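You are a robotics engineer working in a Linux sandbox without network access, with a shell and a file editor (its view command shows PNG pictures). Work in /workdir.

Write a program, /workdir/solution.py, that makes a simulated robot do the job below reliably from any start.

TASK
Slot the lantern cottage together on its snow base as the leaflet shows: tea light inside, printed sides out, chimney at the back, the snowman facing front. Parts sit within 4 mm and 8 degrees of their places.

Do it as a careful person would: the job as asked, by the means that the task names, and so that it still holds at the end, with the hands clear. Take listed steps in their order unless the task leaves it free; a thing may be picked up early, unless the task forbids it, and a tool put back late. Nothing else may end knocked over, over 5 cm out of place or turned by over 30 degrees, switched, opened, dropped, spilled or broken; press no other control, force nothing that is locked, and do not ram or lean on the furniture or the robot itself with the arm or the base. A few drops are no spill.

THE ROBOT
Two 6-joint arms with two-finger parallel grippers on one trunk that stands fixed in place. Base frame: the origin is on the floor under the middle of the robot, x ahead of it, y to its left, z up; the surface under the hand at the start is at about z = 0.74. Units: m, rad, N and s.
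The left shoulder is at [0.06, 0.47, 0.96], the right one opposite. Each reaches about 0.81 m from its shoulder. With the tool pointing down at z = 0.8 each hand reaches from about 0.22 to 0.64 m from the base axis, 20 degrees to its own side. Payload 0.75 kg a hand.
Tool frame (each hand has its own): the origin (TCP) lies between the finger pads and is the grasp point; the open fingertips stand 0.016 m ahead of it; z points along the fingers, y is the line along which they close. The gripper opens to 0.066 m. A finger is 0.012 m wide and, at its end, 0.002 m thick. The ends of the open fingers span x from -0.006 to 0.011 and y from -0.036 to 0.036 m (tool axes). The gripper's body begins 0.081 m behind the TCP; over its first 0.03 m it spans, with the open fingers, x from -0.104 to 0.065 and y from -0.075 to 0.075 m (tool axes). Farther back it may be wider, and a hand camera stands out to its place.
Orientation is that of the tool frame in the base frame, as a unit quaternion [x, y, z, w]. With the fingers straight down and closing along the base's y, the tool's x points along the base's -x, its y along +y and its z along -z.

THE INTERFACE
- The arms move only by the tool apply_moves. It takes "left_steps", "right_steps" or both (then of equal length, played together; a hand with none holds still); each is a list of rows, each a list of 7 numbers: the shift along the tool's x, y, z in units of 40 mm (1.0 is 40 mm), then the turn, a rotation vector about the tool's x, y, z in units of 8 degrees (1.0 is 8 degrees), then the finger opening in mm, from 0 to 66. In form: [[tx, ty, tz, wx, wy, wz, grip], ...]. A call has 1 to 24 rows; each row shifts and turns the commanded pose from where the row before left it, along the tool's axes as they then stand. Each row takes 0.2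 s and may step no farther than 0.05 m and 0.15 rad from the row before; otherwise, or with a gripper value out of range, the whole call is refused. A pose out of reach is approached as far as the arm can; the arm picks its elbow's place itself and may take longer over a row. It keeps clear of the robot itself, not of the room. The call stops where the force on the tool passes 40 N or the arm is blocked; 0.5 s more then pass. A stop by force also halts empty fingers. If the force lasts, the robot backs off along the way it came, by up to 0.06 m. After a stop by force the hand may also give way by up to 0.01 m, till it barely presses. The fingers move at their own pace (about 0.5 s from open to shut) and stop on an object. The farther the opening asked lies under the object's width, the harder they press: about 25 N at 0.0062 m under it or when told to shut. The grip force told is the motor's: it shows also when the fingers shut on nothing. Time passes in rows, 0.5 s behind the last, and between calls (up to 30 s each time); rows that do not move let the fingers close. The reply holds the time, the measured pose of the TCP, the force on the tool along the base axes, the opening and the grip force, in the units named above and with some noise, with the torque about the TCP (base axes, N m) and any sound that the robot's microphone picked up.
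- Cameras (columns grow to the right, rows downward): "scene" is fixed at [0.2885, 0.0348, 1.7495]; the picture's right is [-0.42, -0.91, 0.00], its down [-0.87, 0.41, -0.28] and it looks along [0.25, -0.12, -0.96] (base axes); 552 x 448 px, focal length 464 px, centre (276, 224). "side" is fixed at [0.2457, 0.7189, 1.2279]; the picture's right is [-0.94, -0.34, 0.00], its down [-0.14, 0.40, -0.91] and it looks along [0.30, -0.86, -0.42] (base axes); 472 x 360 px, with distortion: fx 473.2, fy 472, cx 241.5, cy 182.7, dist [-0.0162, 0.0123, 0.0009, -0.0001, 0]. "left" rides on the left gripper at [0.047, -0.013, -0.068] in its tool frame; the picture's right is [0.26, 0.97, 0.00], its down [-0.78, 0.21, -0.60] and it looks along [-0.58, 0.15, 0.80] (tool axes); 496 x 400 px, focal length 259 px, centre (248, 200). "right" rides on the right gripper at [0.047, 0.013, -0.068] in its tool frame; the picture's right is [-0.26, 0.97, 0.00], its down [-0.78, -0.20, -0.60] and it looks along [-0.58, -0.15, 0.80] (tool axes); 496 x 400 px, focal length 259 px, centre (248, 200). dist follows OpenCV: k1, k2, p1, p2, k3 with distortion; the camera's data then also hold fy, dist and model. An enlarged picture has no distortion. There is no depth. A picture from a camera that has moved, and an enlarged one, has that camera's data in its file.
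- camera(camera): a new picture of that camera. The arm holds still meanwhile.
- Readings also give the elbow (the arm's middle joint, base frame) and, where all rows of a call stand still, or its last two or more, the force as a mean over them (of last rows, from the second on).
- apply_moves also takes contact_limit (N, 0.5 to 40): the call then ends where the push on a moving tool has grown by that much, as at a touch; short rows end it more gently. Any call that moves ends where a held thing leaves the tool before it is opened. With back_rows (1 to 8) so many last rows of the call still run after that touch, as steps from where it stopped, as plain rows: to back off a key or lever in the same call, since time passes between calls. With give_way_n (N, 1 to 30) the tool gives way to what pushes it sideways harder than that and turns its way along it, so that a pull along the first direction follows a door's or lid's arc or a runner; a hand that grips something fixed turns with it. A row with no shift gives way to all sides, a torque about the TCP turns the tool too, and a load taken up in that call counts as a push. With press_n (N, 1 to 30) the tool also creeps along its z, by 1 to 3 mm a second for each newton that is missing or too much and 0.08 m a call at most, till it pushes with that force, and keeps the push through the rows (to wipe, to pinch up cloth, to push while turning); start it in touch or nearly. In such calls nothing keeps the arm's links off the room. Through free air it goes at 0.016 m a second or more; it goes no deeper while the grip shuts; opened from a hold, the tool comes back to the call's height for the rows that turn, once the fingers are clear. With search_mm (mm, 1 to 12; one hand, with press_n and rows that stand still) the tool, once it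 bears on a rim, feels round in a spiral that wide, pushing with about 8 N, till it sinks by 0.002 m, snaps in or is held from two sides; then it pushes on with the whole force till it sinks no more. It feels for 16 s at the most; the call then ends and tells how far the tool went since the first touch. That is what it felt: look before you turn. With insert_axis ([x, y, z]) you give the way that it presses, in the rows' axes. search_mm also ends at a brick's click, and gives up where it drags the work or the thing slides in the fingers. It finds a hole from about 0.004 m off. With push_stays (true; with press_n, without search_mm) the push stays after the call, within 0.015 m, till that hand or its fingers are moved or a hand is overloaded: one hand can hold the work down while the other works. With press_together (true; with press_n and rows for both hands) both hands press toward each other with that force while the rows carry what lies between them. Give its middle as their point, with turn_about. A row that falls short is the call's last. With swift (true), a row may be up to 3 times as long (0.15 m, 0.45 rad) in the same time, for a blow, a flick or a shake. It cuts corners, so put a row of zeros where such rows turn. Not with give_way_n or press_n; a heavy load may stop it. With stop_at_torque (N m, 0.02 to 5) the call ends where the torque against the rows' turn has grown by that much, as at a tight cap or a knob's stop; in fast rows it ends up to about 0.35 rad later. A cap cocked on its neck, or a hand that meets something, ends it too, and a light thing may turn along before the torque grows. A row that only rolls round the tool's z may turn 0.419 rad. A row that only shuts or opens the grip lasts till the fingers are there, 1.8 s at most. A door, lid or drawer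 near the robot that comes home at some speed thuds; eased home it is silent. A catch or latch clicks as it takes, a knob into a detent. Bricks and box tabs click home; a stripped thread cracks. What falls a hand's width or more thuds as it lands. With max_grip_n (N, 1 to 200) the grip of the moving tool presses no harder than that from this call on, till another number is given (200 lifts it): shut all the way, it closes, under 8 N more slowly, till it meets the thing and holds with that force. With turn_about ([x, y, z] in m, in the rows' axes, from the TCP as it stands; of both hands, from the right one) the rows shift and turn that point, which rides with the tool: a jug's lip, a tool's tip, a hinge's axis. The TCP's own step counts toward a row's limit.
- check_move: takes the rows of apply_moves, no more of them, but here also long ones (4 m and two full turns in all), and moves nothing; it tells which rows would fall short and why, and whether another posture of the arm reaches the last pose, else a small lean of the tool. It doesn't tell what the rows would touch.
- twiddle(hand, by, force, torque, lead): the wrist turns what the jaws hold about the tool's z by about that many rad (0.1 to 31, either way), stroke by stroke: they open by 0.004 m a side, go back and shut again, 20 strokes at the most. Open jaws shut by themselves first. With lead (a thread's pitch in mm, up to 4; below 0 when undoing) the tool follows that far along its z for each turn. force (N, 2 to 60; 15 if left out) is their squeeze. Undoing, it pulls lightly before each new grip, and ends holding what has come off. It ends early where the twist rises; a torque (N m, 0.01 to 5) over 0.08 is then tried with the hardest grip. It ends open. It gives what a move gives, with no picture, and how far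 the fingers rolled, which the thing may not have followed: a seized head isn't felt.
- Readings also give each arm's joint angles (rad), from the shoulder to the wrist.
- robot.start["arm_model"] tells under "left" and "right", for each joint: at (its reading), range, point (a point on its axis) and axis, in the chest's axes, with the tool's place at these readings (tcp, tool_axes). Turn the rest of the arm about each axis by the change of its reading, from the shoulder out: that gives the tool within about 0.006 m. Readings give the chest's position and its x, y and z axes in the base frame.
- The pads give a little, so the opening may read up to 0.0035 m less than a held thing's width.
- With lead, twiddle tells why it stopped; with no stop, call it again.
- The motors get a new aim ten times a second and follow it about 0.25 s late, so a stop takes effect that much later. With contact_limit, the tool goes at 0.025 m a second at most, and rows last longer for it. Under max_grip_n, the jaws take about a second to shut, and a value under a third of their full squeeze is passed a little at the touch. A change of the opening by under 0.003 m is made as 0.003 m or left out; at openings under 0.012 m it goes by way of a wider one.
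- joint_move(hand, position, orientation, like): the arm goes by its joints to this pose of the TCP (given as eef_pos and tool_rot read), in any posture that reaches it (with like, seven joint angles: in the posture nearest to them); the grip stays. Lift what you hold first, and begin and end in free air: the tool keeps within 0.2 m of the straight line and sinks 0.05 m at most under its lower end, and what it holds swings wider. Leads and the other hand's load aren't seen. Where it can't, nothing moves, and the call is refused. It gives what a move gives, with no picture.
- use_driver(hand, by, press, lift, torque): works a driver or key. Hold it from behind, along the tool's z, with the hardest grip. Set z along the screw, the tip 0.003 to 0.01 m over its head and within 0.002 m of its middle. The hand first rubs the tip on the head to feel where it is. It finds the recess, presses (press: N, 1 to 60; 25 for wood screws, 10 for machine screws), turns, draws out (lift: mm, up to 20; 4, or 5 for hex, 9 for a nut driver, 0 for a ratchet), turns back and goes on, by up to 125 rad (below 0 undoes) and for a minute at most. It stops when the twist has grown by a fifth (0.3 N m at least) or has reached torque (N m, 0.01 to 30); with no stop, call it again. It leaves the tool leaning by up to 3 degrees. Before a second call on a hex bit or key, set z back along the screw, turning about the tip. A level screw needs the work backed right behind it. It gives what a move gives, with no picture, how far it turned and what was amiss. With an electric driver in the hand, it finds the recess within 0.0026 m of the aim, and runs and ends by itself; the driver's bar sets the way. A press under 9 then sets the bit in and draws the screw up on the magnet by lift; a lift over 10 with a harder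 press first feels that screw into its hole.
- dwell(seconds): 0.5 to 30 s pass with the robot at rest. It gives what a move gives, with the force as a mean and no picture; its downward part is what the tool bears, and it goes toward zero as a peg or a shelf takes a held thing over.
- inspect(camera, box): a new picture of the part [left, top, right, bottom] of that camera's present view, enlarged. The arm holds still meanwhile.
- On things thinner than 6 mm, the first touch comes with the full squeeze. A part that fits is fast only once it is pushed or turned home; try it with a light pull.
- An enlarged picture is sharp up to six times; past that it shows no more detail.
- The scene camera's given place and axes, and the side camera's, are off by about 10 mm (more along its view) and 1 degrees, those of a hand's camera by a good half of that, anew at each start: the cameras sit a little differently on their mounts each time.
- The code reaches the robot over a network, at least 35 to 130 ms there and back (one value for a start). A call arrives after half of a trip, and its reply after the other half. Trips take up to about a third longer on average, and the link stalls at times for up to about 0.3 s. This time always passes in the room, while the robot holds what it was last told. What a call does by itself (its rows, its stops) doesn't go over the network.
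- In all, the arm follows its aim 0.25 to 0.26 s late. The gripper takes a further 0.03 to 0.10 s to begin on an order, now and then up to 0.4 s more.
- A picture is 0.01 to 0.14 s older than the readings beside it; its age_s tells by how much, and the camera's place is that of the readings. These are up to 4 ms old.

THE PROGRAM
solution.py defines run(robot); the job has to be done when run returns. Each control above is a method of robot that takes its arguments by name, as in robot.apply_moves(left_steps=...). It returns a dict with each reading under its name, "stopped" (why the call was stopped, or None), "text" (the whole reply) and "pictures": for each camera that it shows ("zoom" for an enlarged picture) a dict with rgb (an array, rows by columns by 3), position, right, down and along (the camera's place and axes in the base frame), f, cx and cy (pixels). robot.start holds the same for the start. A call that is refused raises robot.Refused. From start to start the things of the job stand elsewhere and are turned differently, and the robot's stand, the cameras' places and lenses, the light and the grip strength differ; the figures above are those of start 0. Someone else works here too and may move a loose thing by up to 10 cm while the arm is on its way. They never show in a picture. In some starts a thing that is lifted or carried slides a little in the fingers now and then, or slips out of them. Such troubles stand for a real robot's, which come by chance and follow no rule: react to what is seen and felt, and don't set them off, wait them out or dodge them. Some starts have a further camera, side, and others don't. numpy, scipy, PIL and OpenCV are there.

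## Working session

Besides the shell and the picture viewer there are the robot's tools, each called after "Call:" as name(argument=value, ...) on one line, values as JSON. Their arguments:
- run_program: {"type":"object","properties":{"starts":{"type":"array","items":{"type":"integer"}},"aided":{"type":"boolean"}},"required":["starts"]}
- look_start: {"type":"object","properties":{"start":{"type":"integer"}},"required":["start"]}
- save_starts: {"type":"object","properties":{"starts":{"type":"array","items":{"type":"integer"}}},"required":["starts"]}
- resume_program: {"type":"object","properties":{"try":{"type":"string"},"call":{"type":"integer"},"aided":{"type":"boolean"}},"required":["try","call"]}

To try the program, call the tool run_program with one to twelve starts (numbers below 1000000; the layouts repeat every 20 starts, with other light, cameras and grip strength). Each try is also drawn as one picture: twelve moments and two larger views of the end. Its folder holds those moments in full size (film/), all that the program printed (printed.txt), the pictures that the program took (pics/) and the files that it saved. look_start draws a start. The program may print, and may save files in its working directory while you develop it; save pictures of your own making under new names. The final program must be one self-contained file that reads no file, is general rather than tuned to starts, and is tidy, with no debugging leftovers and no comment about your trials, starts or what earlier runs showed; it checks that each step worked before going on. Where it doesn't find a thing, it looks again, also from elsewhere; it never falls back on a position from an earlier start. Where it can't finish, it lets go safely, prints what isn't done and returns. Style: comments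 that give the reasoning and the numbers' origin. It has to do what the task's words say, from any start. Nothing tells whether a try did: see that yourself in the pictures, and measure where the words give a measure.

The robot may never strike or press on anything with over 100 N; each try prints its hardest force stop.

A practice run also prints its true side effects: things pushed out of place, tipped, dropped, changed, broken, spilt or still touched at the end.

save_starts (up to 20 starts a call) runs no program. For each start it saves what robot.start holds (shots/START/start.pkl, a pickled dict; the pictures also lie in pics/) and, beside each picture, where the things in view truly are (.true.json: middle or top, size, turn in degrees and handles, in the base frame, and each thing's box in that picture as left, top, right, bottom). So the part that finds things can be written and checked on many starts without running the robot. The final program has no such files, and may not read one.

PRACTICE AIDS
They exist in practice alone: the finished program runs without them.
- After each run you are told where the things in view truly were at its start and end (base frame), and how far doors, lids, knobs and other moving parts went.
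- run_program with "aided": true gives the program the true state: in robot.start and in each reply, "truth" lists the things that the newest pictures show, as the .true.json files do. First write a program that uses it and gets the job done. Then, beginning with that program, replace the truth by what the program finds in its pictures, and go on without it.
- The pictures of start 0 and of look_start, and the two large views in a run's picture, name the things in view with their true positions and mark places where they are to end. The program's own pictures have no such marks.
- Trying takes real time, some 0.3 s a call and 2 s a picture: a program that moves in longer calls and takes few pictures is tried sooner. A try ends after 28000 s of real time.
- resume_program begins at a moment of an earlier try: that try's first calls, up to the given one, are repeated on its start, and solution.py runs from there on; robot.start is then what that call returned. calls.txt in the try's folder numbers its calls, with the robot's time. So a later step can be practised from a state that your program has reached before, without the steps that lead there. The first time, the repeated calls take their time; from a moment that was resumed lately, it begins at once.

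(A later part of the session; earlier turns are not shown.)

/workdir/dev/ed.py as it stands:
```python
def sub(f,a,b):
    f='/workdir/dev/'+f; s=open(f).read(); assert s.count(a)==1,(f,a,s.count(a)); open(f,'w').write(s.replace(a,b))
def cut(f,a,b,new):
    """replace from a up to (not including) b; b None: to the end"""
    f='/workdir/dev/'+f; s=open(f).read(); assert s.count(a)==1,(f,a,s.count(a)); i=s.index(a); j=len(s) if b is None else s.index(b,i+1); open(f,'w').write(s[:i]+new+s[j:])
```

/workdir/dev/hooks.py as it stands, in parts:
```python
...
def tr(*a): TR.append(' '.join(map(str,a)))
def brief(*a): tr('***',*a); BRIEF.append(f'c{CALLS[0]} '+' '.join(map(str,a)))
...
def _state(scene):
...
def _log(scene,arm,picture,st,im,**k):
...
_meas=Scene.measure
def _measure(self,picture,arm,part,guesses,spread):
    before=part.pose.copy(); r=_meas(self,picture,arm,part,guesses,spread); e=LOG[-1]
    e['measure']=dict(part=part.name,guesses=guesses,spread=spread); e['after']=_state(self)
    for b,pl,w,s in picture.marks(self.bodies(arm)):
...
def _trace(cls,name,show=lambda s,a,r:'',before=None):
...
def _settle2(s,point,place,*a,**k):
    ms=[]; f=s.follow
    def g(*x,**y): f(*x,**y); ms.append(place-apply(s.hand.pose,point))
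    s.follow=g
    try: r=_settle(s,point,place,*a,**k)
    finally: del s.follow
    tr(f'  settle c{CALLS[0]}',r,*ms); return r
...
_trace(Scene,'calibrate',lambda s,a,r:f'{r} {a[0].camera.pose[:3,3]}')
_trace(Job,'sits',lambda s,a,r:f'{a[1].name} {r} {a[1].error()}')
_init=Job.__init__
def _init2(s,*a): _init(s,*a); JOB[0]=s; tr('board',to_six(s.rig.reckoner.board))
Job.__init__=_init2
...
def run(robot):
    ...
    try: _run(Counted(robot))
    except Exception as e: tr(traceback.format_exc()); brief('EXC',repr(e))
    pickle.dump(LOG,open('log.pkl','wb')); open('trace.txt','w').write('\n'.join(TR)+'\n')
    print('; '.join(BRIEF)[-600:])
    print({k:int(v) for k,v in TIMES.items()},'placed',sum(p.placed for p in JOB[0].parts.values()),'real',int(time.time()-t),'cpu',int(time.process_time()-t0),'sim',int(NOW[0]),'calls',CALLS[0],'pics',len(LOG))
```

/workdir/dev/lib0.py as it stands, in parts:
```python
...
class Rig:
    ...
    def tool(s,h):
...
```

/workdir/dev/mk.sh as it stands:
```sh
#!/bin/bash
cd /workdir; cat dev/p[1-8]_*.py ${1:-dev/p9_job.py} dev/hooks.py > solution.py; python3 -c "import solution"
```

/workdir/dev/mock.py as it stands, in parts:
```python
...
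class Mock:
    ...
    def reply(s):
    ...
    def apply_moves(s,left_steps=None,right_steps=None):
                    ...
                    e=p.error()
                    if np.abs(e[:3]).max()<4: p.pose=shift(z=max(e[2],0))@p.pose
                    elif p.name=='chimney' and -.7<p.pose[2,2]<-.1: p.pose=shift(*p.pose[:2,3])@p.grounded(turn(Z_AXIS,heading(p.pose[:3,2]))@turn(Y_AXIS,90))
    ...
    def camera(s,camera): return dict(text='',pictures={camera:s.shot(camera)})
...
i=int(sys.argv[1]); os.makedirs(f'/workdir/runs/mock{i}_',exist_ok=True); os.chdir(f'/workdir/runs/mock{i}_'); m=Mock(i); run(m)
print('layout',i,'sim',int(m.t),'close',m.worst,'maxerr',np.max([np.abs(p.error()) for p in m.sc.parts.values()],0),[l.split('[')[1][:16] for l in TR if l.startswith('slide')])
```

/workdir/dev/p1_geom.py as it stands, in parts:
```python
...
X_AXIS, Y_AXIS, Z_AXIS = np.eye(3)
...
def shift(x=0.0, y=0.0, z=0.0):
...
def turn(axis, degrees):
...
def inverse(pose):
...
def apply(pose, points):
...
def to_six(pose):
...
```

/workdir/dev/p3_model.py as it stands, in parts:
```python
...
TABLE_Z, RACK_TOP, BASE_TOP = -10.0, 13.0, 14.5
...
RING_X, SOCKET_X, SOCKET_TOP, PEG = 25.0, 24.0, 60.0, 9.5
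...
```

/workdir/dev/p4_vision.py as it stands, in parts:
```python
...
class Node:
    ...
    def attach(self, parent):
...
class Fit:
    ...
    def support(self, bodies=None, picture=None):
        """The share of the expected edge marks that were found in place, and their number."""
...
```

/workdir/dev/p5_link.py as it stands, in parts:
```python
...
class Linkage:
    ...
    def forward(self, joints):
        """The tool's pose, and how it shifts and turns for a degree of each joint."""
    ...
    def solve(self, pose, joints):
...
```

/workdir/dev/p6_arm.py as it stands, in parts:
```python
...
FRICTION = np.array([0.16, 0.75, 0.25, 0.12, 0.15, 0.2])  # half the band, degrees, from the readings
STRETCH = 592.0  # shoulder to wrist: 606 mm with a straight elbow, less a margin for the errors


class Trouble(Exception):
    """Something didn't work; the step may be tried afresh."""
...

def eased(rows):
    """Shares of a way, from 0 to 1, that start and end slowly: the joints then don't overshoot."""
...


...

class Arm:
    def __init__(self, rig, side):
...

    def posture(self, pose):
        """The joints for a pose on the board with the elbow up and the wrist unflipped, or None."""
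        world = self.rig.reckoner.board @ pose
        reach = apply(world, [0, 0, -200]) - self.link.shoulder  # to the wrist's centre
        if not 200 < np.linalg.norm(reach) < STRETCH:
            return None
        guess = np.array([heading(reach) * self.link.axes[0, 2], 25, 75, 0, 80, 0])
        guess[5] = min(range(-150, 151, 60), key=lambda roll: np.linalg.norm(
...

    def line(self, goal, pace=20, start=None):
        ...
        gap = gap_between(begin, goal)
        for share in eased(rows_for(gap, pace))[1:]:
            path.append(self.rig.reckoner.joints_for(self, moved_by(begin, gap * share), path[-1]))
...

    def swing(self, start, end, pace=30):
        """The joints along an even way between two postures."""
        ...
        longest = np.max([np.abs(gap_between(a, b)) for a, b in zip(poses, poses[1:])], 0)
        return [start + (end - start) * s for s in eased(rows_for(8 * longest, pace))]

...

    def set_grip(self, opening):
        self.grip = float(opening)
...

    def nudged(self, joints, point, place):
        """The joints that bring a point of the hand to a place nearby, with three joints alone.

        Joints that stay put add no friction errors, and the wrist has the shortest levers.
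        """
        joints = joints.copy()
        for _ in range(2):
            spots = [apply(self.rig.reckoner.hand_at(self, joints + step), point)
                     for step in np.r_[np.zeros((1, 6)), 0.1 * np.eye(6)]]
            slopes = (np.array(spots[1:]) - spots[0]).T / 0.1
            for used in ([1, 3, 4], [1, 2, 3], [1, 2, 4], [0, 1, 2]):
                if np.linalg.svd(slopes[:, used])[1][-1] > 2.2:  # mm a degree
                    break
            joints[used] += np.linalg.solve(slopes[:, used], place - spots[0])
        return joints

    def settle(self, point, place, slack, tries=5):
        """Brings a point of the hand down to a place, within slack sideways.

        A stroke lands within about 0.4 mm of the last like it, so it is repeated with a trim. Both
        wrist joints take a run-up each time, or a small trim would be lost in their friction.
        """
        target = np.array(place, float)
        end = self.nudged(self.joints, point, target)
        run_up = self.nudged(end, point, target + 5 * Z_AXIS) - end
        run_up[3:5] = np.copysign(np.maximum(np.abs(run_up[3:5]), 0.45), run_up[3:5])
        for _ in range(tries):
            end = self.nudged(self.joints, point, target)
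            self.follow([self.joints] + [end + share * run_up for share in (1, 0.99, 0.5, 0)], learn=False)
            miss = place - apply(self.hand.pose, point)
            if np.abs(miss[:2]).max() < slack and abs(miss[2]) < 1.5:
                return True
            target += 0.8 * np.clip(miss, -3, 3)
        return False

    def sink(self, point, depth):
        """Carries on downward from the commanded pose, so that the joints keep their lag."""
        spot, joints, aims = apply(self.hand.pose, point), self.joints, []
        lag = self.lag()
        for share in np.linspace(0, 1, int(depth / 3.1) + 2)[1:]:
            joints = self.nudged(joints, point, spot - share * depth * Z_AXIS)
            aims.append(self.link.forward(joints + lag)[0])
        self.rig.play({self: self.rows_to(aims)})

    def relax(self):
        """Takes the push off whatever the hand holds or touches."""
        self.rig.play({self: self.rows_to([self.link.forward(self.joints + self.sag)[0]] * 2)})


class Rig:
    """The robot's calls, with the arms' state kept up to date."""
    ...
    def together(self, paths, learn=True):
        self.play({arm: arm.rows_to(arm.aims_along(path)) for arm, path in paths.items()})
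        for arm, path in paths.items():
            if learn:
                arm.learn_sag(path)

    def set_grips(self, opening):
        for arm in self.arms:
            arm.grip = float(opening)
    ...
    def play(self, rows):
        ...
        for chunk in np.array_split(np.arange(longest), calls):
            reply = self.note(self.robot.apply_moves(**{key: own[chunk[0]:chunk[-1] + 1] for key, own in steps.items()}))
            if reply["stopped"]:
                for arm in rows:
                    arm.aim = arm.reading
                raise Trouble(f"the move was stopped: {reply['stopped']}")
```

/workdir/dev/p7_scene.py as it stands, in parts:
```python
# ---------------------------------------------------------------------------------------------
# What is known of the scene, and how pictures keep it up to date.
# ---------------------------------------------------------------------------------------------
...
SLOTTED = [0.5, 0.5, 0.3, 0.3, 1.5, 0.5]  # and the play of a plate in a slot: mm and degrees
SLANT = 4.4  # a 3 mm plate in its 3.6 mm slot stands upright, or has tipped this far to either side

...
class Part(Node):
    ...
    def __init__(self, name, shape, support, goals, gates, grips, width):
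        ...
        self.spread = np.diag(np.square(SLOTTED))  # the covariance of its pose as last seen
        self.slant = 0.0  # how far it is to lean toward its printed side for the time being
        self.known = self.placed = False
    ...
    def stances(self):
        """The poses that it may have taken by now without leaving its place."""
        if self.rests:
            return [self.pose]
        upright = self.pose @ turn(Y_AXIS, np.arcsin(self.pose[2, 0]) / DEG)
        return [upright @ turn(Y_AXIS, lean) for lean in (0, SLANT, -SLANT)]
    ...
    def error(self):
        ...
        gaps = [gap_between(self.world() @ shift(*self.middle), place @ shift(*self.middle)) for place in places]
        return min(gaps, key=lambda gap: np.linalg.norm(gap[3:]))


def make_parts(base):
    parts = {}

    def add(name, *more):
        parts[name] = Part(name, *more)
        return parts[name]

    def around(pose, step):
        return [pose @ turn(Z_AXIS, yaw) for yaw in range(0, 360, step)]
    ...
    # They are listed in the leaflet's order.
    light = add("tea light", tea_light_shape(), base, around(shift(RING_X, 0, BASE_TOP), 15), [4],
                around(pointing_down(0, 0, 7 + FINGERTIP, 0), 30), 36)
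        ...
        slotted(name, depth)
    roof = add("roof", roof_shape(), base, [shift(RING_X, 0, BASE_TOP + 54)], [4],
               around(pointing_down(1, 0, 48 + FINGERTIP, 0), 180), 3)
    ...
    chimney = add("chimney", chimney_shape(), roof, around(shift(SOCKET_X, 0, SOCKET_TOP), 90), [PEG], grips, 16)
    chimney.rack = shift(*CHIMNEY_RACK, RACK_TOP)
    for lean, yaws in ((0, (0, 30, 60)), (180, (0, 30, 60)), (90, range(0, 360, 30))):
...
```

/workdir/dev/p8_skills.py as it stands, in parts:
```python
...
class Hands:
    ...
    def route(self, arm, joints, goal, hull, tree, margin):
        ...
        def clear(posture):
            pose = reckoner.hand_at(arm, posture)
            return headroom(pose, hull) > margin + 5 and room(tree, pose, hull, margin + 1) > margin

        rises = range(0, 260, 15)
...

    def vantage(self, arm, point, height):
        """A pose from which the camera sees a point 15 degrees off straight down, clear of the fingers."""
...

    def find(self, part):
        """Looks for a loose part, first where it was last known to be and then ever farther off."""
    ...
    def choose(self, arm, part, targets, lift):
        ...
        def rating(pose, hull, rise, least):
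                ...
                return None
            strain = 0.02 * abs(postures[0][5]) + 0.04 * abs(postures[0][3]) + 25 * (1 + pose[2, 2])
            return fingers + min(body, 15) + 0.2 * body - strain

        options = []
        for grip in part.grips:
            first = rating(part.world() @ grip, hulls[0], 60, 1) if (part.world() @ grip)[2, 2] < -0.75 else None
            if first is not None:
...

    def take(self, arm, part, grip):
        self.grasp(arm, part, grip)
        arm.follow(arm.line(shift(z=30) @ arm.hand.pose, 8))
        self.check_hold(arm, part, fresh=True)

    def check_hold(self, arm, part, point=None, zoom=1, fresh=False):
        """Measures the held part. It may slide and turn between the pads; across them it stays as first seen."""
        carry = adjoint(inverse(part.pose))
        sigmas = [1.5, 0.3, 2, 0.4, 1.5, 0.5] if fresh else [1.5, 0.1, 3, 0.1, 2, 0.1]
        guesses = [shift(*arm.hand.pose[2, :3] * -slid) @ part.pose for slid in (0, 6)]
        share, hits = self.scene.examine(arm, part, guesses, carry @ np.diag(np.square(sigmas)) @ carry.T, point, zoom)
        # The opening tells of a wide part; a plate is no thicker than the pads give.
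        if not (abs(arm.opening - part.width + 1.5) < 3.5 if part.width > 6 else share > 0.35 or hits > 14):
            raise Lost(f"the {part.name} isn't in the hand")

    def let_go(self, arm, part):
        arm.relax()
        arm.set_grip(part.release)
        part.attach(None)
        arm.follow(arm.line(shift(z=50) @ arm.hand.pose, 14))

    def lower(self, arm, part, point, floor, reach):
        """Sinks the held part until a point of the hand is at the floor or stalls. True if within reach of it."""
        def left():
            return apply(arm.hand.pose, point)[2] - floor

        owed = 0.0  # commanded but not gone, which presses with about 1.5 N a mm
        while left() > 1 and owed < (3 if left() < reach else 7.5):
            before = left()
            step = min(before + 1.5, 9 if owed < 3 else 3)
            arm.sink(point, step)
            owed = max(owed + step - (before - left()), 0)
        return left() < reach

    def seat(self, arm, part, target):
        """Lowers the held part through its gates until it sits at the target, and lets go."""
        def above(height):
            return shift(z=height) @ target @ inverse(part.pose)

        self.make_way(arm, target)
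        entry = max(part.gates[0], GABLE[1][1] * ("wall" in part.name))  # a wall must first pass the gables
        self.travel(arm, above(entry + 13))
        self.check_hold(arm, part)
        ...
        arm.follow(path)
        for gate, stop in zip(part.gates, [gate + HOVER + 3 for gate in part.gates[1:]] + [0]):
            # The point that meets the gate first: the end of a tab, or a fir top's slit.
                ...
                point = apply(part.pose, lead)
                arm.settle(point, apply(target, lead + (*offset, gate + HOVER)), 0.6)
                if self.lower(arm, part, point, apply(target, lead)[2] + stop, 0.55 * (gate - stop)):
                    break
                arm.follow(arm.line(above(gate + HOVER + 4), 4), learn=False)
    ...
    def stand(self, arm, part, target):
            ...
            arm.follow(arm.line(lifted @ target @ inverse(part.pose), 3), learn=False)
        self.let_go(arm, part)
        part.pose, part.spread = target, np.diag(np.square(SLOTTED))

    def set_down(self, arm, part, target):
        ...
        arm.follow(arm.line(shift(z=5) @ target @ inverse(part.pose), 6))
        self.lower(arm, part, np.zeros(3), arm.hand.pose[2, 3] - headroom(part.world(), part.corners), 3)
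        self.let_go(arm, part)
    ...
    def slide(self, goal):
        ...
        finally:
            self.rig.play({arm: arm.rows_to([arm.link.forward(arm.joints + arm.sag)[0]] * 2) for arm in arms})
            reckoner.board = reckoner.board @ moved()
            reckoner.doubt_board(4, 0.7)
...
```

```bash
cd /workdir; mkdir -p bak/a; cp dev/p[1-9]_*.py dev/hooks.py bak/a/; cat > /tmp/e.py <<'EOF'
import sys; sys.path.insert(0,'/workdir/dev')
from ed import sub,cut
f='p6_arm.py'
cut(f,'def eased(rows):','class Arm:','''def eased(gap, pace):
    """Shares of a way, one for each row of at most pace (mm) and 7.8 degrees.

    They start and end slowly, so that the joints don't overshoot.
    """
    least = max(np.linalg.norm(gap[:3]) / pace, np.linalg.norm(gap[3:]) / 7.8)
    middles = np.arange(max(2, np.ceil(min(1.6 * least, least + 3)))) + 0.5
    speeds = np.minimum(np.minimum(middles, middles[::-1]), 3)
    return np.r_[0, np.cumsum(speeds)] / speeds.sum()


''')
sub(f,'''        for share in eased(rows_for(gap, pace))[1:]:''','''        for share in eased(gap, pace)[1:]:''')
sub(f,'def swing(self, start, end, pace=30):','def swing(self, start, end, pace=38):')
sub(f,'for s in eased(rows_for(8 * longest, pace))]','for s in eased(8 * longest, pace)]')
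sub(f,'''        if not 200 < np.linalg.norm(reach) < STRETCH:
            return None
''','''        if not 200 < np.linalg.norm(reach) < STRETCH or self.meets_trunk(pose):
            return None
''')
sub(f,'''    def posture(self, pose):''','''    def meets_trunk(self, pose):
        """The robot holds its wrists off its own body, and then stops short without a word."""
        points = apply(self.rig.reckoner.board @ pose, np.r_[self.wrist.shape.points(), [WRIST]])
        return ((points[:, 0] < TRUNK_FRONT) & (points[:, 2] < TRUNK_TOP)).any()

    def posture(self, pose):''')
sub(f,'''        world = self.rig.reckoner.board @ pose
        reach = apply(world, [0, 0, -200]) - self.link.shoulder  # to the wrist's centre
''','''        world = self.rig.reckoner.board @ pose
        reach = apply(world, WRIST) - self.link.shoulder
''')
sub(f,'''less a margin for the errors
''','''less a margin for the errors
WRIST = (0.0, 0.0, -200.0)  # where the last three axes meet, in the tool's frame
TRUNK_FRONT, TRUNK_TOP = 175.0, 990.0  # base frame: what check_move allows, and 15 mm more
''')
cut(f,'    def nudged(self','    def sink(self','''    def nudged(self, joints, point, place):
        """The joints that bring a point of the hand to a place nearby, with three joints alone.

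        Joints that stay put add no friction errors. Shoulder, elbow and forearm follow small
        steps best; where the forearm has too short a lever, the arm's first joint stands in.
        """
        joints = joints.copy()
        for _ in range(2):
            spots = [apply(self.rig.reckoner.hand_at(self, joints + step), point)
                     for step in np.r_[np.zeros((1, 6)), 0.1 * np.eye(6)]]
            slopes = (np.array(spots[1:]) - spots[0]).T / 0.1
            used = [1, 2, 3] if np.linalg.svd(slopes[:, 1:4])[1][-1] > 1.8 else [0, 1, 2]  # mm a degree
            joints[used] += np.linalg.solve(slopes[:, used], place - spots[0])
        return joints

    def settle(self, point, place, slack, tries=6):
        """Brings a point of the hand down to a place, within about slack sideways.

        A stroke lands within about 0.7 mm of the last like it, so it is repeated and trimmed by the
        mean miss. The joints take a run-up each time, or a small trim would be lost in their friction.
        """
        rest, target = self.nudged(self.joints, point, place), np.array(place, float)
        run_up = self.nudged(rest, point, target + 7 * Z_AXIS) - rest
        run_up = np.copysign(np.maximum(np.abs(run_up), [0, 0, 0.3, 0.7, 0, 0]), run_up)
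        lead = FRICTION * np.sign(run_up) * (np.abs(run_up) > 0.01)
        target[2] += 1.5  # it tends to land low, and mustn't touch yet
        for stroke in range(tries):
            end = self.nudged(rest, point, target) + self.sag
            self.aim_at([end + offset for offset in (run_up + lead, run_up + lead, 0.4 * run_up - lead, -lead)])
            miss = place - apply(self.hand.pose, point)
            if np.abs(miss[:2]).max() < slack + 0.1 * stroke and abs(miss[2]) < 1.8:
                return True
            target += np.clip(miss, -3.5, 3.5) * max(1 / (stroke + 1), 0.45)
        return False

''')
cut(f,'    def sink(self','class Rig:','''    def sink(self, point, depth):
        """Carries on downward from the commanded pose, so that the joints keep their lag."""
        spot, lag = apply(self.hand.pose, point), self.lag()
        self.aim_at([self.nudged(self.joints, point, spot - share * depth * Z_AXIS) + lag
                     for share in np.linspace(0, 1, int(depth / 3.1) + 2)[1:]])

    def relax(self):
        """Takes the push off whatever the hand holds or touches."""
        self.aim_at([self.joints + self.sag] * 2)


''')
sub(f,'''    def set_grip(self, opening):''','''    def aim_at(self, postures):
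        """Commands these joint angles as they are, a row for each."""
        self.rig.play({self: self.rows_to([self.link.forward(joints)[0] for joints in postures])})

    def set_grip(self, opening):''')
sub(f,'''        for arm, path in paths.items():
            if learn:
''','''        for arm, path in paths.items():
            if np.linalg.norm((arm.link.forward(path[-1])[0] - arm.reading)[:3, 3]) > 16:  # 7 mm is usual
                arm.aim = arm.link.forward(arm.joints + arm.sag)[0] if False else arm.aim
                raise Trouble(f"the {arm.side} hand didn't get there")
            if learn:
''')
sub(f,'''                arm.aim = arm.link.forward(arm.joints + arm.sag)[0] if False else arm.aim
''','')

f='p8_skills.py'
sub(f,'''            return headroom(pose, hull) > margin + 5 and room(tree, pose, hull, margin + 1) > margin
''','''            return (headroom(pose, hull) > margin + 5 and room(tree, pose, hull, margin + 1) > margin
                    and not arm.meets_trunk(pose))
''')
cut(f,'    def vantage(self','    def find(self','''    def vantage(self, arm, point, height, tilt, yaws):
        """A pose from which the camera sees a point clear of the fingers, 15 degrees off the tool's axis."""
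        for above, yaw in itertools.product((height, height - 30, height - 60), yaws):
            pose = shift(*point) @ turn(Z_AXIS, yaw) @ turn(Y_AXIS, -tilt) @ pointing_down(0, 0, above, 0)
            pose = pose @ shift(0.28 * (above + 68) - 47)  # the camera sits at 47 and -68 mm in the tool's frame
            if arm.posture(pose) is not None:
                return pose
        return None

    def view(self, point, height=250, arms=None, tilt=0, yaws=(0, 30, -30, 60, -60, 90, -90)):
        """Brings the nearer camera over a point of the board. Returns its arm, or None if out of reach."""
        world = apply(self.rig.reckoner.board, point)
        for arm in arms or sorted(self.rig.arms, key=lambda arm: np.linalg.norm(arm.link.shoulder - world)):
            pose = self.vantage(arm, point, height, tilt, np.multiply(yaws, -np.sign(arm.link.shoulder[1])))
            if pose is not None:
                self.make_way(arm, pose)
                arm.grip = 66
                self.travel(arm, pose)
                return arm
        return None

''')
sub(f,'''            strain = 0.02 * abs(postures[0][5]) + 0.04 * abs(postures[0][3]) + 25 * (1 + pose[2, 2])
''','''            roll, forearm = postures[0][5], postures[0][3]
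            strain = 0.01 * (abs(roll) + abs(roll - arm.joints[5])) + 0.04 * abs(forearm) + 25 * (1 + pose[2, 2])
''')
cut(f,'    def let_go(self','    def seat(self','''    def let_go(self, arm, part):
        if not part.drop:
            arm.relax()
        arm.set_grip(part.release)
        part.attach(None)
        self.back_off(arm)

    def back_off(self, arm):
        arm.follow(arm.line(shift(z=50) @ arm.hand.pose, 14))

    def lower(self, arm, point, floor, reach, gently=False):
        """Sinks the hand until a point of it is at the floor or stalls. True if within reach of the floor."""
        def left():
            return apply(arm.hand.pose, point)[2] - floor

        owed = 0.0  # commanded but not gone, which presses with about 1.5 N a mm
        while left() > (1.8 if gently else 1) and owed < (3 if gently or left() < reach else 7.5):
            before = left()
            step = min(before + (0 if gently else 1.5), 9 if owed < 3 else 3)
            arm.sink(point, step)
            owed = max(owed + step - (before - left()), 0)
        return left() < reach

''')
sub(f,'''[gate + HOVER + 3 for gate in part.gates[1:]] + [0]):''','''[gate + HOVER + 3 for gate in part.gates[1:]] + [part.drop]):''')
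sub(f,'''                arm.settle(point, apply(target, lead + (*offset, gate + HOVER)), 0.6)
                if self.lower(arm, part, point, apply(target, lead)[2] + stop, 0.55 * (gate - stop)):
''','''                arm.settle(point, apply(target, lead + (*offset, gate + HOVER)), 0.6 if part.drop else 0.8)
                if self.lower(arm, point, apply(target, lead)[2] + stop, max(0.55 * (gate - stop), 2.5), part.drop > 0):
''')
sub(f,'self.lower(arm, part, np.zeros(3),','self.lower(arm, np.zeros(3),')
sub(f,'''        self.travel(arm, above(entry + 13))''','''        self.travel(arm, above(entry + 13 + part.drop))''')
sub(f,'''            self.rig.play({arm: arm.rows_to([arm.link.forward(arm.joints + arm.sag)[0]] * 2) for arm in arms})
''','''            self.rig.play({arm: arm.rows_to([arm.link.forward(arm.joints + arm.sag)[0]] * 2) for arm in arms})
''')

f='p7_scene.py'
sub(f,'''        self.slant = 0.0  # how''','''        self.drop = 0.0  # how far above its place it is let go
        self.slant = 0.0  # how''')
sub(f,'''[shift(RING_X, 0, BASE_TOP + 54)], [4],''','''[shift(RING_X, 0, BASE_TOP + 54)], [1],''')
sub(f,'''    chimney.rack = shift''','''    # The roof lies loose on the gables. Dragged by 2 mm, it tips them over, so nothing is pushed home on it.
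    roof.drop, chimney.drop = 3.0, 4.5
    chimney.rack = shift''')
EOF
python3 /tmp/e.py; cat > dev/p9_job.py <<'EOF'
# ---------------------------------------------------------------------------------------------
# The job. Neither arm reaches both its racks and the far slots with the tool upright, so the
# board is slid toward the arm at work, and back to its place at the end.
# ---------------------------------------------------------------------------------------------

LOOSE = {"roof": (-110, 230, 0), "tea light": (-110, 170, 0), "chimney": (-135, -80, 0)}  # where to look first


class Job:
    def __init__(self, robot):
        self.rig = Rig(robot, shift(z=BOARD_Z))
        self.scene = Scene(self.rig)
        self.hands, self.parts = Hands(self.scene), self.scene.parts
        self.house, self.garden = list(self.parts.values())[:7], list(self.parts.values())[7:]
        self.home = None  # where the board was found

    def locate_board(self):
        """Finds the board roughly; if the first pictures don't show it, in new ones with the arms elsewhere."""
        board = find_board(self.rig.robot.start["pictures"].values())
        for aside in (230, 400):
            if board is None:
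                self.rig.together({arm: arm.swing(arm.joints, arm.posture(pointing_down(
                    360, aside * np.sign(arm.link.shoulder[1]), 310, 0))) for arm in self.rig.arms})
                board = find_board([self.rig.robot.camera(camera=name)["pictures"][name]
                                    for name in self.rig.robot.start["pictures"]])
        if board is None:
            raise Trouble("the board is nowhere to be seen")
        self.rig.reckoner.board = board
        for arm in self.rig.arms:
            arm.hand.pose = self.rig.reckoner.hand_at(arm, arm.joints)

    def survey(self):
        """Calibrates both cameras, and finds the board's exact place and the loose parts."""
        self.locate_board()
        for name, spot in LOOSE.items():
            self.parts[name].pose = shift(*spot)
        for arm, spot, names in ((self.rig.left, (-125, 200, 0), ("roof", "tea light")),
                                 (self.rig.right, (-135, -90, 0), ("chimney",))):
            for height in (250, 200):
                self.hands.view(spot, height, [arm])
                if self.scene.calibrate(arm):
                    break
            else:
                raise Trouble(f"the {arm.side} fingers aren't seen")
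            picture = self.scene.look(arm)
            if "chimney" in names:
                picture = self.scene.snap(arm, spot, 2.3)
            for name in names:
                self.scene.search(picture, arm, self.parts[name])
        self.home = self.rig.reckoner.board.copy()

    def persist(self, done, attempt, part):
        """Makes attempts at a part until done says so; after a trouble the hands back off and look."""
        for _ in range(6):
            if done():
                return
            try:
                attempt()
            except Trouble as trouble:
                print(f"{part.name}: {trouble}")
                self.hands.recover(part, isinstance(trouble, Lost))
        if not done():
            raise Trouble(f"the {part.name} doesn't get to its place")

    def free_places(self, part):
        """Sets of poses in which a loose part can be put down on the board, the nearest first."""
        tree, lean = self.scene.obstacles([part]), part.world()[2, 2]
        # Upright parts stay so. An upturned chimney is let go tipped over so far that it falls on its side.
        rest = part.grounded(turn(Y_AXIS, 0 if lean > 0.7 else 90 if lean > -0.7 else 110))
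        spots = itertools.product((-120, -105, -90), range(-290, 291, 20))
        for x, y in sorted(spots, key=lambda spot: np.linalg.norm(spot - part.world()[:2, 3])):
            poses = [shift(x, y) @ turn(Z_AXIS, yaw) @ rest @ turn(Z_AXIS, roll)
                     for yaw in range(0, 360, 90) for roll in range(0, 360, 90 if lean < 0.7 else 360)]
            yield [pose for pose in poses if on_board(apply(pose, part.corners), -8).all()
                   and room(tree, pose, part.shape.points()) > 16]

    def put_aside(self, part):
        """Puts a part down on a free place of the board, with the nearer hand that can."""
        world = apply(self.rig.reckoner.board, part.world()[:3, 3])
        arms = sorted(self.rig.arms, key=lambda arm: np.linalg.norm(arm.link.shoulder - world))
        for poses in filter(None, self.free_places(part)):
            for arm in arms:
                plan = self.hands.choose(arm, part, poses, 40)
                if plan:
                    self.hands.take(arm, part, plan[0])
                    return self.hands.set_down(arm, part, plan[1])
        raise Trouble("no hand can put it on the board")

    def gather(self, part, lower_than=np.inf):
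        """Sees that a loose part is on the board, to ride along, and not on its head."""
        def done():
            bottom = apply(part.pose, part.corners)[:, 2].min()
            return part.known and part.parent is None and -4 < bottom < lower_than and part.pose[2, 2] > -0.7

        self.persist(done, lambda: self.put_aside(part) if part.known else self.hands.find(part), part)

    def bring_board(self, arm, parts, height):
        """Slides the board as little as will let the arm carry these parts at this height of its tool."""
        spots = np.array([pose[:3, 3] for part in parts for pose in (part.pose, part.footing() @ part.goals[0])])
        reach = np.sqrt(STRETCH ** 2 - (BOARD_Z + height - WRIST[2] - arm.link.shoulder[2]) ** 2) - 8

        def excess(board):
            return np.linalg.norm((apply(board, spots) - arm.link.shoulder)[:, :2], axis=1).max() - reach

        if excess(self.rig.reckoner.board) > 4:
            # The leaflet stands just behind the board, which may overhang the table's front by a fifth.
            places = [shift(-pull, aside) @ self.home for pull in range(20, 116, 5) for aside in range(-240, 251, 5)
                      if pull == 20 or self.home[0, 3] - pull >= 395]
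            self.hands.slide(min(places, key=lambda place: 50 * max(excess(place), 0)
                                 + np.linalg.norm(place[:2, 3] - self.home[:2, 3])))

    def install(self, arm, part):
        def attempt():
            if part.parent is None and (part.rests or not part.known):
                self.gather(part)
            error = part.error()
            leaning = not part.rests and part.parent is None and np.abs(error[:3] / [6, 6, 2]).max() < 1
            targets = [part.support.world() @ goal for goal in part.goals]
            plan = self.hands.choose(arm, part, targets, 0 if leaning else part.gates[0] + 25)
            if plan is None:
                raise Trouble(f"the {arm.side} arm can't bring it to its place")
            if leaning:
                self.hands.grasp(arm, part, plan[0])
                self.hands.stand(arm, part, plan[1])
            else:
                self.hands.take(arm, part, plan[0])
                self.hands.seat(arm, part, plan[1])
            share, _ = self.scene.examine(arm, part, part.stances(), LOOSE_FIT)
            part.placed = share > 0.4 and part.sits()

        self.persist(lambda: part.placed, attempt, part)

    def review(self, parts, arms=None):
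        """Looks at the house from the side, which shows how its plates lean. True if these parts sit well."""
        middle = (RING_X, 0, 45)
        doubted = [part for part in parts if part.placed]
        for yaws in ((80, 60, 40), (50, 30, 10)):  # a part counts as out of place if both views say so
            arm = self.hands.view(middle, 190, arms, 24, yaws)
            if arm is None:
                continue
            whole, close = self.scene.look(arm), self.scene.snap(arm, middle, 2.4)
            for part in doubted[:]:
                before = part.pose
                share, hits = self.scene.measure(close if part in self.house else whole, arm, part,
                                                 part.stances(), LOOSE_FIT)
                if hits < 12 or share < 0.45:  # too little of it shows from here
                    part.pose = before
                if part.sits():
                    doubted.remove(part)
            if not doubted:
                break
        for part in doubted:
            part.placed = False
        return all(part.placed for part in parts)

    def build_house(self):
        arm, gables, walls, (roof, chimney) = self.rig.left, self.house[1:3], self.house[3:5], self.house[5:]
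        for part in self.house:
            if part.rests and not part.placed:
                self.gather(part)
        self.bring_board(arm, [part for part in self.house if not part.placed or part in (roof, chimney)], 190)
        for part in (chimney, roof):  # they come off again if something under them is amiss
            if not all(under.placed for under in self.house[:self.house.index(part)]):
                self.gather(part, 30)
        for _ in range(4):
            if roof.placed:
                break
            for gable in gables:  # upright, they would leave a wall only 1 mm at each end
                gable.slant = 0.0 if all(wall.placed for wall in walls) else SLANT
            for part in self.house[:5]:
                self.install(arm, part)
            for gable in gables:
                gable.slant = 0.0
            if self.review(gables + walls, [arm]):
                self.install(arm, roof)
        if roof.placed:
            self.install(arm, chimney)
        return self.review(self.house[1:], [arm])

    def build_garden(self):
        self.bring_board(self.rig.right, [part for part in self.garden if not part.placed], 240)
        for part in self.garden:
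            self.install(self.rig.right, part)

    def tidy_up(self):
        # A little short of where it lay, so that it can't run into the leaflet's stand.
        place = shift(-15) @ self.home
        if np.linalg.norm((place - self.rig.reckoner.board)[:2, 3]) > 20:
            self.hands.slide(place)

    def work(self):
        self.survey()
        for _ in range(4):
            if not all(part.placed for part in self.house) and not self.build_house():
                continue
            if not all(part.placed for part in self.garden):
                self.build_garden()
            self.tidy_up()
            if self.review(self.house[1:] + self.garden):
                return


def run(robot):
    job = Job(robot)
    job.work()
    for arm in job.rig.arms:
        job.hands.park(arm)
EOF
cat > /tmp/e.py <<'EOF'
import sys; sys.path.insert(0,'/workdir/dev')
from ed import sub,cut
f='p7_scene.py'
sub(f,'''        return min(gaps, key=lambda gap: np.linalg.norm(gap[3:]))
''','''        return min(gaps, key=lambda gap: np.linalg.norm(gap[3:]))

    def sits(self):
        """Whether it is well within the task's 4 mm and 8 degrees of its place.

        Under the roof's weight a gable goes on tipping from about 2 degrees on, and a wall mustn't be in its way.
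        """
        error = self.error()
        limit = 2.2 if "gable" in self.name else 3 if "wall" in self.name else 6
        return np.linalg.norm(error[:3]) < 3.3 and np.linalg.norm(error[3:] * [1, 1, self.name != "tea light"]) < limit
''')
sub(f,'''SLANT = 4.4 ''','''LOOSE_FIT = [1, 1, 1, 1.5, 1.5, 1.5]  # what a part that was let go may have moved by
SLANT = 4.4 ''')
f='p8_skills.py'
sub(f,'''        options = []
        for grip in part.grips:
''','''        if part.parent is not None:  # it is in a hand already
            grip = inverse(part.pose)
            ratings = [rating(target @ grip, hulls[1], lift, 0) for target in targets]
            options = [(value, k) for k, value in enumerate(ratings) if value is not None and part.parent is arm.hand]
            return (grip, targets[max(options)[1]]) if options else None
        options = []
        for grip in part.grips:
''')
sub(f,'''    def take(self, arm, part, grip):
        self.grasp(arm, part, grip)
        arm.follow(arm.line(shift(z=30) @ arm.hand.pose, 8))
        self.check_hold(arm, part, fresh=True)
''','''    def take(self, arm, part, grip):
        if part.parent is None:
            self.grasp(arm, part, grip)
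            arm.follow(arm.line(shift(z=30) @ arm.hand.pose, 8))
        self.check_hold(arm, part, fresh=True)

    def recover(self, part, lost):
        """After a trouble: backs the hands off whatever they were at, and sees whether the part is still held."""
        for arm in self.rig.arms:
            if arm.hand.pose[2, 3] < 140 and arm.posture(shift(z=50) @ arm.hand.pose) is not None:
                arm.relax()
                self.back_off(arm)
            if part.parent is arm.hand:
                try:
                    self.check_hold(arm, part, fresh=True)
                    lost = False
                except Lost:
                    arm.set_grip(66)
                    part.attach(None)
                    lost = True
        part.known = part.known and not lost
''')
sub(f,'''        self.let_go(arm, part)
        part.spread = part.freedom(2, 3)
''','''        self.let_go(arm, part)
        part.known = False  # it is to be seen afresh how it came to rest
''')
f='hooks.py'
sub(f,'''    ms=[]; f=s.follow
''','''    ms=[]; f=s.aim_at
''')
sub(f,'    s.follow=g\n','    s.aim_at=g\n')
sub(f,'del s.follow','del s.aim_at')
sub(f,'''_trace(Job,'sits',lambda s,a,r:f'{a[1].name} {r} {a[1].error()}')''','''_trace(Part,'sits',lambda s,a,r:f'{s.name} {r} {s.error()}')
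_trace(Job,'review',lambda s,a,r:f'{r}',lambda s,a:'')
_trace(Hands,'recover',None,lambda s,a:f'{a[0].name} lost={a[1]}')
_trace(Job,'locate_board',lambda s,a,r:f'{to_six(s.rig.reckoner.board)}')
_snap=Scene.snap
def _snap2(self,arm,*a,**k):
    p=_snap(self,arm,*a,**k); return p
def print(*a): brief('PRINT',*a)''')
sub(f,'''; tr('board',to_six(s.rig.reckoner.board))''','')
sub(f,'''    before=part.pose.copy(); r=_meas(self,picture,arm,part,guesses,spread); e=LOG[-1]
''','''    if LOG[-1]['pic']['rgb'] is not picture.rgb:
        i=_log(self,arm,picture,_state(self),np.ascontiguousarray(picture.rgb).copy()); tr(f'  #{i} c{CALLS[0]} {arm.side[0]} z{picture.f/259.2:.1f}')
    elif not TR[-1].startswith('  #'): tr('  #')
    before=part.pose.copy(); r=_meas(self,picture,arm,part,guesses,spread); e=LOG[-1]
''')
sub(f,'''    print('; '.join(BRIEF)[-600:])
    print({k''','''    builtins.print('; '.join(BRIEF)[-700:])
    builtins.print({k''')
sub(f,'''    except Exception as e: tr(traceback.format_exc()); brief('EXC',repr(e))
''','''    except Exception as e:
        tr(traceback.format_exc()); brief('EXC',repr(e))
        try:
            for c in ('left','right'): robot.camera(camera=c)
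        except Exception: pass
''')
sub('mock.py',"print('layout'","builtins.print('layout'")
EOF
python3 /tmp/e.py; bash dev/mk.sh; nproc; export OMP_NUM_THREADS=1; time (echo 13 2 | xargs -n1 -P2 python3 dev/mock.py)
```

```text
2

{'apply_moves': 10, 'camera': 5, 'inspect': 1} placed 13 real 162 cpu 159 sim 601 calls 441 pics 134
layout 13 sim 601 close {'[406.1  98.5 7': 10, 'short fir top ': 9, 'snowman [-51.8': 9, 'fence [-55.3  ': 11} maxerr [1.4 1.2 7.6 1.3 1.  2.5] ['406.1  98.5 751.', ' 406.1 -171.5  7', '506.1 -41.5 751.']

{'apply_moves': 13, 'camera': 6, 'inspect': 1} placed 13 real 210 cpu 207 sim 837 calls 581 pics 178
layout 2 sim 837 close {'[397.3  89.2 7': 10, 'short fir top ': 10, 'fence [-55.3  ': 11} maxerr [1.5 1.1 7.5 1.1 1.  1.6] ['397.3  89.2 751.', ' 407.3 -170.8  7', '452.3 -90.8 751.', '397.3  94.2 751.', '452.3 -90.8 751.']
real	3m32.048s
user	6m1.629s
sys	0m8.131s
```

```bash
cd /workdir; grep -n -E "review|sits|let_go|seat|grasp|slide|\*\*\*" runs/mock13_/trace.txt | cut -c1-150 | sed -n 22,110p
```

```text
104:  sits c121 left wall True [-0.6  0.9 -0.2 -1.2 -0.9  0. ]
105:review c121 t160 
109:  sits c124 door gable False [ 2.8  0.  -0.1  0.2  4.3 -0.1]
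111:  sits c124 back gable False [-2.8 -0.2  0.3  0.3 -4.4  0.1]
113:  sits c124 right wall True [ 0.2 -0.4 -0.2 -0.7 -0.5 -0.1]
115:  sits c124 left wall True [-0.6  0.2 -0.6 -0.9 -0.8  0.1]
119:  sits c127 door gable False [ 3.2 -0.4  0.3 -0.1  4.1  0.1]
121:  sits c127 back gable False [-2.3 -0.8 -0.6  0.2 -4.1 -0.1]
122:  review c127 False
123:grasp c127 t166 door gable lean 4
127:let_go c132 t174 err [-0.3  0.1 -0.3  0.   0.  -0. ]
130:  sits c136 door gable True [-0.3  0.6 -0.2 -0.1 -0.2 -0.1]
131:grasp c136 t178 back gable lean 4
135:let_go c141 t185 err [-0.3  0.2 -1.1  0.   0.   0. ]
138:  sits c145 back gable True [-0.5  0.5 -0.1 -0.2 -0.  -0.2]
139:review c145 t189 
143:  sits c148 door gable True [-0.7  0.5 -0.2  0.2 -0.2 -0.1]
145:  sits c148 back gable True [-0.3  0.3 -0.2 -0.2  0.1 -0.3]
147:  sits c148 right wall True [ 0.2 -0.7 -0.2 -0.2 -0.4 -0.3]
149:  sits c148 left wall True [-0.6 -0.  -0.8 -0.7 -0.6  0. ]
150:  review c148 True
151:grasp c148 t191 roof lean 0
156:seat c154 t200 roof [24.8  0.4 68.6]
162:let_go c160 t209 err [ 0.2  0.  -3.  -0.2 -0.2 -0. ]
165:  sits c163 roof True [-0.7  0.  -1.1 -0.   0.3  0.1]
166:grasp c163 t212 chimney lean 0
171:seat c169 t220 chimney [ 49.4   0.4 129.9]
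177:let_go c175 t227 err [-0.6  0.2 -6.2 -0.5 -0.1 -0. ]
180:  sits c178 chimney True [-1.9 -0.1 -2.   0.  -1.4  0. ]
181:review c178 t230 
185:  sits c181 door gable True [-0.4  0.7 -0.2  0.2 -0.2 -0.1]
187:  sits c181 back gable True [-0.2  0.2 -0.1 -0.1  0.  -0. ]
189:  sits c181 right wall True [ 0.5 -0.5 -0.2 -0.2 -0.4 -0.3]
191:  sits c181 left wall False [-0.2 -2.5 -0.3  4.3 -0.1  0.2]
193:  sits c181 roof True [-0.3 -0.1 -1.9 -0.4 -0.4 -0.1]
195:  sits c181 chimney True [-1.7  0.1 -2.   0.  -1.4  0.1]
199:  sits c184 left wall False [-0.1 -2.7 -0.3  4.3 -0.1  0.2]
200:  review c184 False
201:grasp c184 t237 chimney lean 1
210:let_go c195 t257 err [155.7 -12.6 122.6  -1.   -0.6  -0. ]
216:grasp c201 t267 roof lean 0
225:let_go c212 t284 err [ 118.7 -192.6   71.8    0.2   -1.6   89.9]
231:grasp c216 t290 left wall lean 4
235:let_go c221 t298 err [ 0.4  0.5 -0.9 -0.   0.   0.1]
238:  sits c225 left wall True [ 0.2  0.8 -0.2  0.6 -0.3  0.1]
239:review c225 t302 
243:  sits c228 door gable True [-0.3  0.3 -0.1  0.2 -0.  -0.3]
245:  sits c228 back gable True [-0.1  0.  -0.4 -0.2  0.2 -0.2]
247:  sits c228 right wall True [ 0.3 -0.7 -0.2 -0.5 -0.5 -0.4]
249:  sits c228 left wall True [-0.1  0.5 -0.4  1.  -0.3  0. ]
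250:  review c228 True
251:grasp c228 t306 roof lean 0
256:seat c234 t314 roof [25.2  0.4 68.6]
262:let_go c241 t324 err [-0.3 -0.3 -3.  -0.2 -0.3  0.1]
265:  sits c244 roof True [-1.3 -0.5 -1.5  0.1  0.2  0.2]
266:grasp c244 t327 chimney lean 0
271:seat c250 t337 chimney [ 50.1   0.5 130.2]
277:let_go c257 t347 err [-0.9 -0.2 -6.6 -0.4 -0.1  0.2]
280:  sits c260 chimney False [-2.2 -0.6 -2.5  0.1 -1.3  0.1]
281:grasp c260 t350 chimney lean 1
286:seat c266 t357 chimney [ 50.1   0.5 130.2]
292:let_go c272 t362 err [-1.2 -0.2 -6.6 -0.5  0.3  0.3]
295:  sits c275 chimney True [-2.3  0.1 -2.1 -0.2 -0.9  0.3]
296:review c275 t365 
300:  sits c278 door gable True [-0.5  0.1 -0.1  0.2 -0.  -0.3]
302:  sits c278 back gable True [-0.6 -0.1 -0.5 -0.2 -0.2 -0.3]
304:  sits c278 right wall True [ 0.2 -0.9 -0.2 -0.5 -0.5 -0.4]
306:  sits c278 left wall True [-0.7  0.8 -0.3  0.2 -0.8  0.3]
308:  sits c278 roof True [-1.  -0.5 -1.9  0.1 -0.3 -0. ]
310:  sits c278 chimney True [-2.2  0.1 -2.1 -0.2 -0.9  0.3]
311:  review c278 True
312:slide c278 t370 [ 406.1 -171.5  751.1   -0.    -0.    -0. ]
319:  slide c294 board [ 406.  -171.   750.8   -0.     0.1    0. ]
320:grasp c294 t394 tall fir foot lean 0
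325:seat c300 t403 tall fir foot [25.6 88.3 14.6]
333:let_go c309 t419 err [-1.2 -0.8  1.5  0.6 -0.8  0.3]
336:  sits c313 tall fir foot True [-1.3 -0.5 -0.1  0.4 -0.8  0.1]
337:grasp c313 t423 short fir foot lean 15
342:seat c320 t437 short fir foot [ 15.  -87.8  14.7]
349:let_go c328 t446 err [-0.2  0.2  1.  -0.   0.   0. ]
352:  sits c332 short fir foot True [-0.1  0.1  0.   0.3 -0.  -0.1]
353:grasp c332 t450 tall fir top lean 0
358:seat c338 t458 tall fir top [25.7 88.5 14.8]
372:let_go c354 t480 err [-1.4 -0.5  0.8  0.4 -0.8 -0. ]
375:  sits c358 tall fir top True [-1.1 -0.4 -0.3  0.3 -0.7 -0.3]
376:grasp c358 t484 short fir top lean 15
381:seat c364 t494 short fir top [ 14.9 -87.7  14.7]
394:let_go c378 t511 err [-0.  -0.1  0.4  0.3  0.  -0.4]
397:  sits c382 short fir top True [ 0.7  0.   0.1  0.2  0.4 -0.9]
```

```bash
cd /workdir; cat > /tmp/e.py <<'EOF'
import sys; sys.path.insert(0,'/workdir/dev')
from ed import sub,cut
f='p7_scene.py'
sub(f,'''        if self.rests:
            return [self.pose]
''','''        if self.rests or isinstance(self.support, Part) and self.pose[2, 3] > RACK_TOP:  # a fir's foot holds its top
            return [self.pose]
''')
f='p9_job.py'
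sub(f,'''        return self.review(self.house[1:], [arm])''','''        return self.review(gables + [roof, chimney], [arm])''')
sub(f,'''self.review(self.house[1:] + self.garden)''','''self.review(self.house[1:3] + self.house[5:] + self.garden)''')
sub('mock.py','''                    if np.abs(e[:3]).max()<4: p.pose=shift(z=max(e[2],0))@p.pose''','''                    if np.abs(e[:2]).max()<4 and abs(e[2])<8: p.pose=shift(z=e[2])@p.pose''')
sub('p6_arm.py','''            reply = self.note(self.robot.apply_moves(**{key: own[chunk[0]:chunk[-1] + 1] for key, own in steps.items()}))
            if reply["stopped"]:
                for arm in rows:
                    arm.aim = arm.reading
                raise Trouble(f"the move was stopped: {reply['stopped']}")
''','''            try:
                stopped = self.note(self.robot.apply_moves(**{key: own[chunk[0]:chunk[-1] + 1]
                                                              for key, own in steps.items()}))["stopped"]
            except self.robot.Refused as refusal:
                stopped = f"refused: {refusal}"
            if stopped:
                for arm in rows:
                    arm.aim = arm.reading
                raise Trouble(f"the move was stopped: {stopped}")
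''')
EOF
python3 /tmp/e.py; bash dev/mk.sh; export OMP_NUM_THREADS=1; time (echo 0 2 | xargs -n1 -P2 python3 dev/mock.py)
```

```text
{'apply_moves': 7, 'camera': 3, 'inspect': 0} placed 13 real 104 cpu 102 sim 516 calls 364 pics 104
layout 2 sim 516 close {'[397.3  89.2 7': 10, 'snowman [-52. ': 9, 'fence [-55.3  ': 11} maxerr [1.4 1.5 0.  1.1 0.9 0.7] ['397.3  89.2 751.', ' 397.3 -160.8  7', '452.3 -90.8 751.']

{'apply_moves': 6, 'camera': 3, 'inspect': 0} placed 13 real 106 cpu 105 sim 492 calls 357 pics 104
layout 0 sim 492 close {'[455.8 150.8 7': 10, 'snowman [-51.8': 10, 'fence [-55.3  ': 8} maxerr [1.2 1.5 0.  1.2 1.  2.7] ['455.8 150.8 751.', ' 455.8 -224.2  7', '555.8 -39.2 751.']
real	1m47.072s
user	3m26.704s
sys	0m2.670s
```

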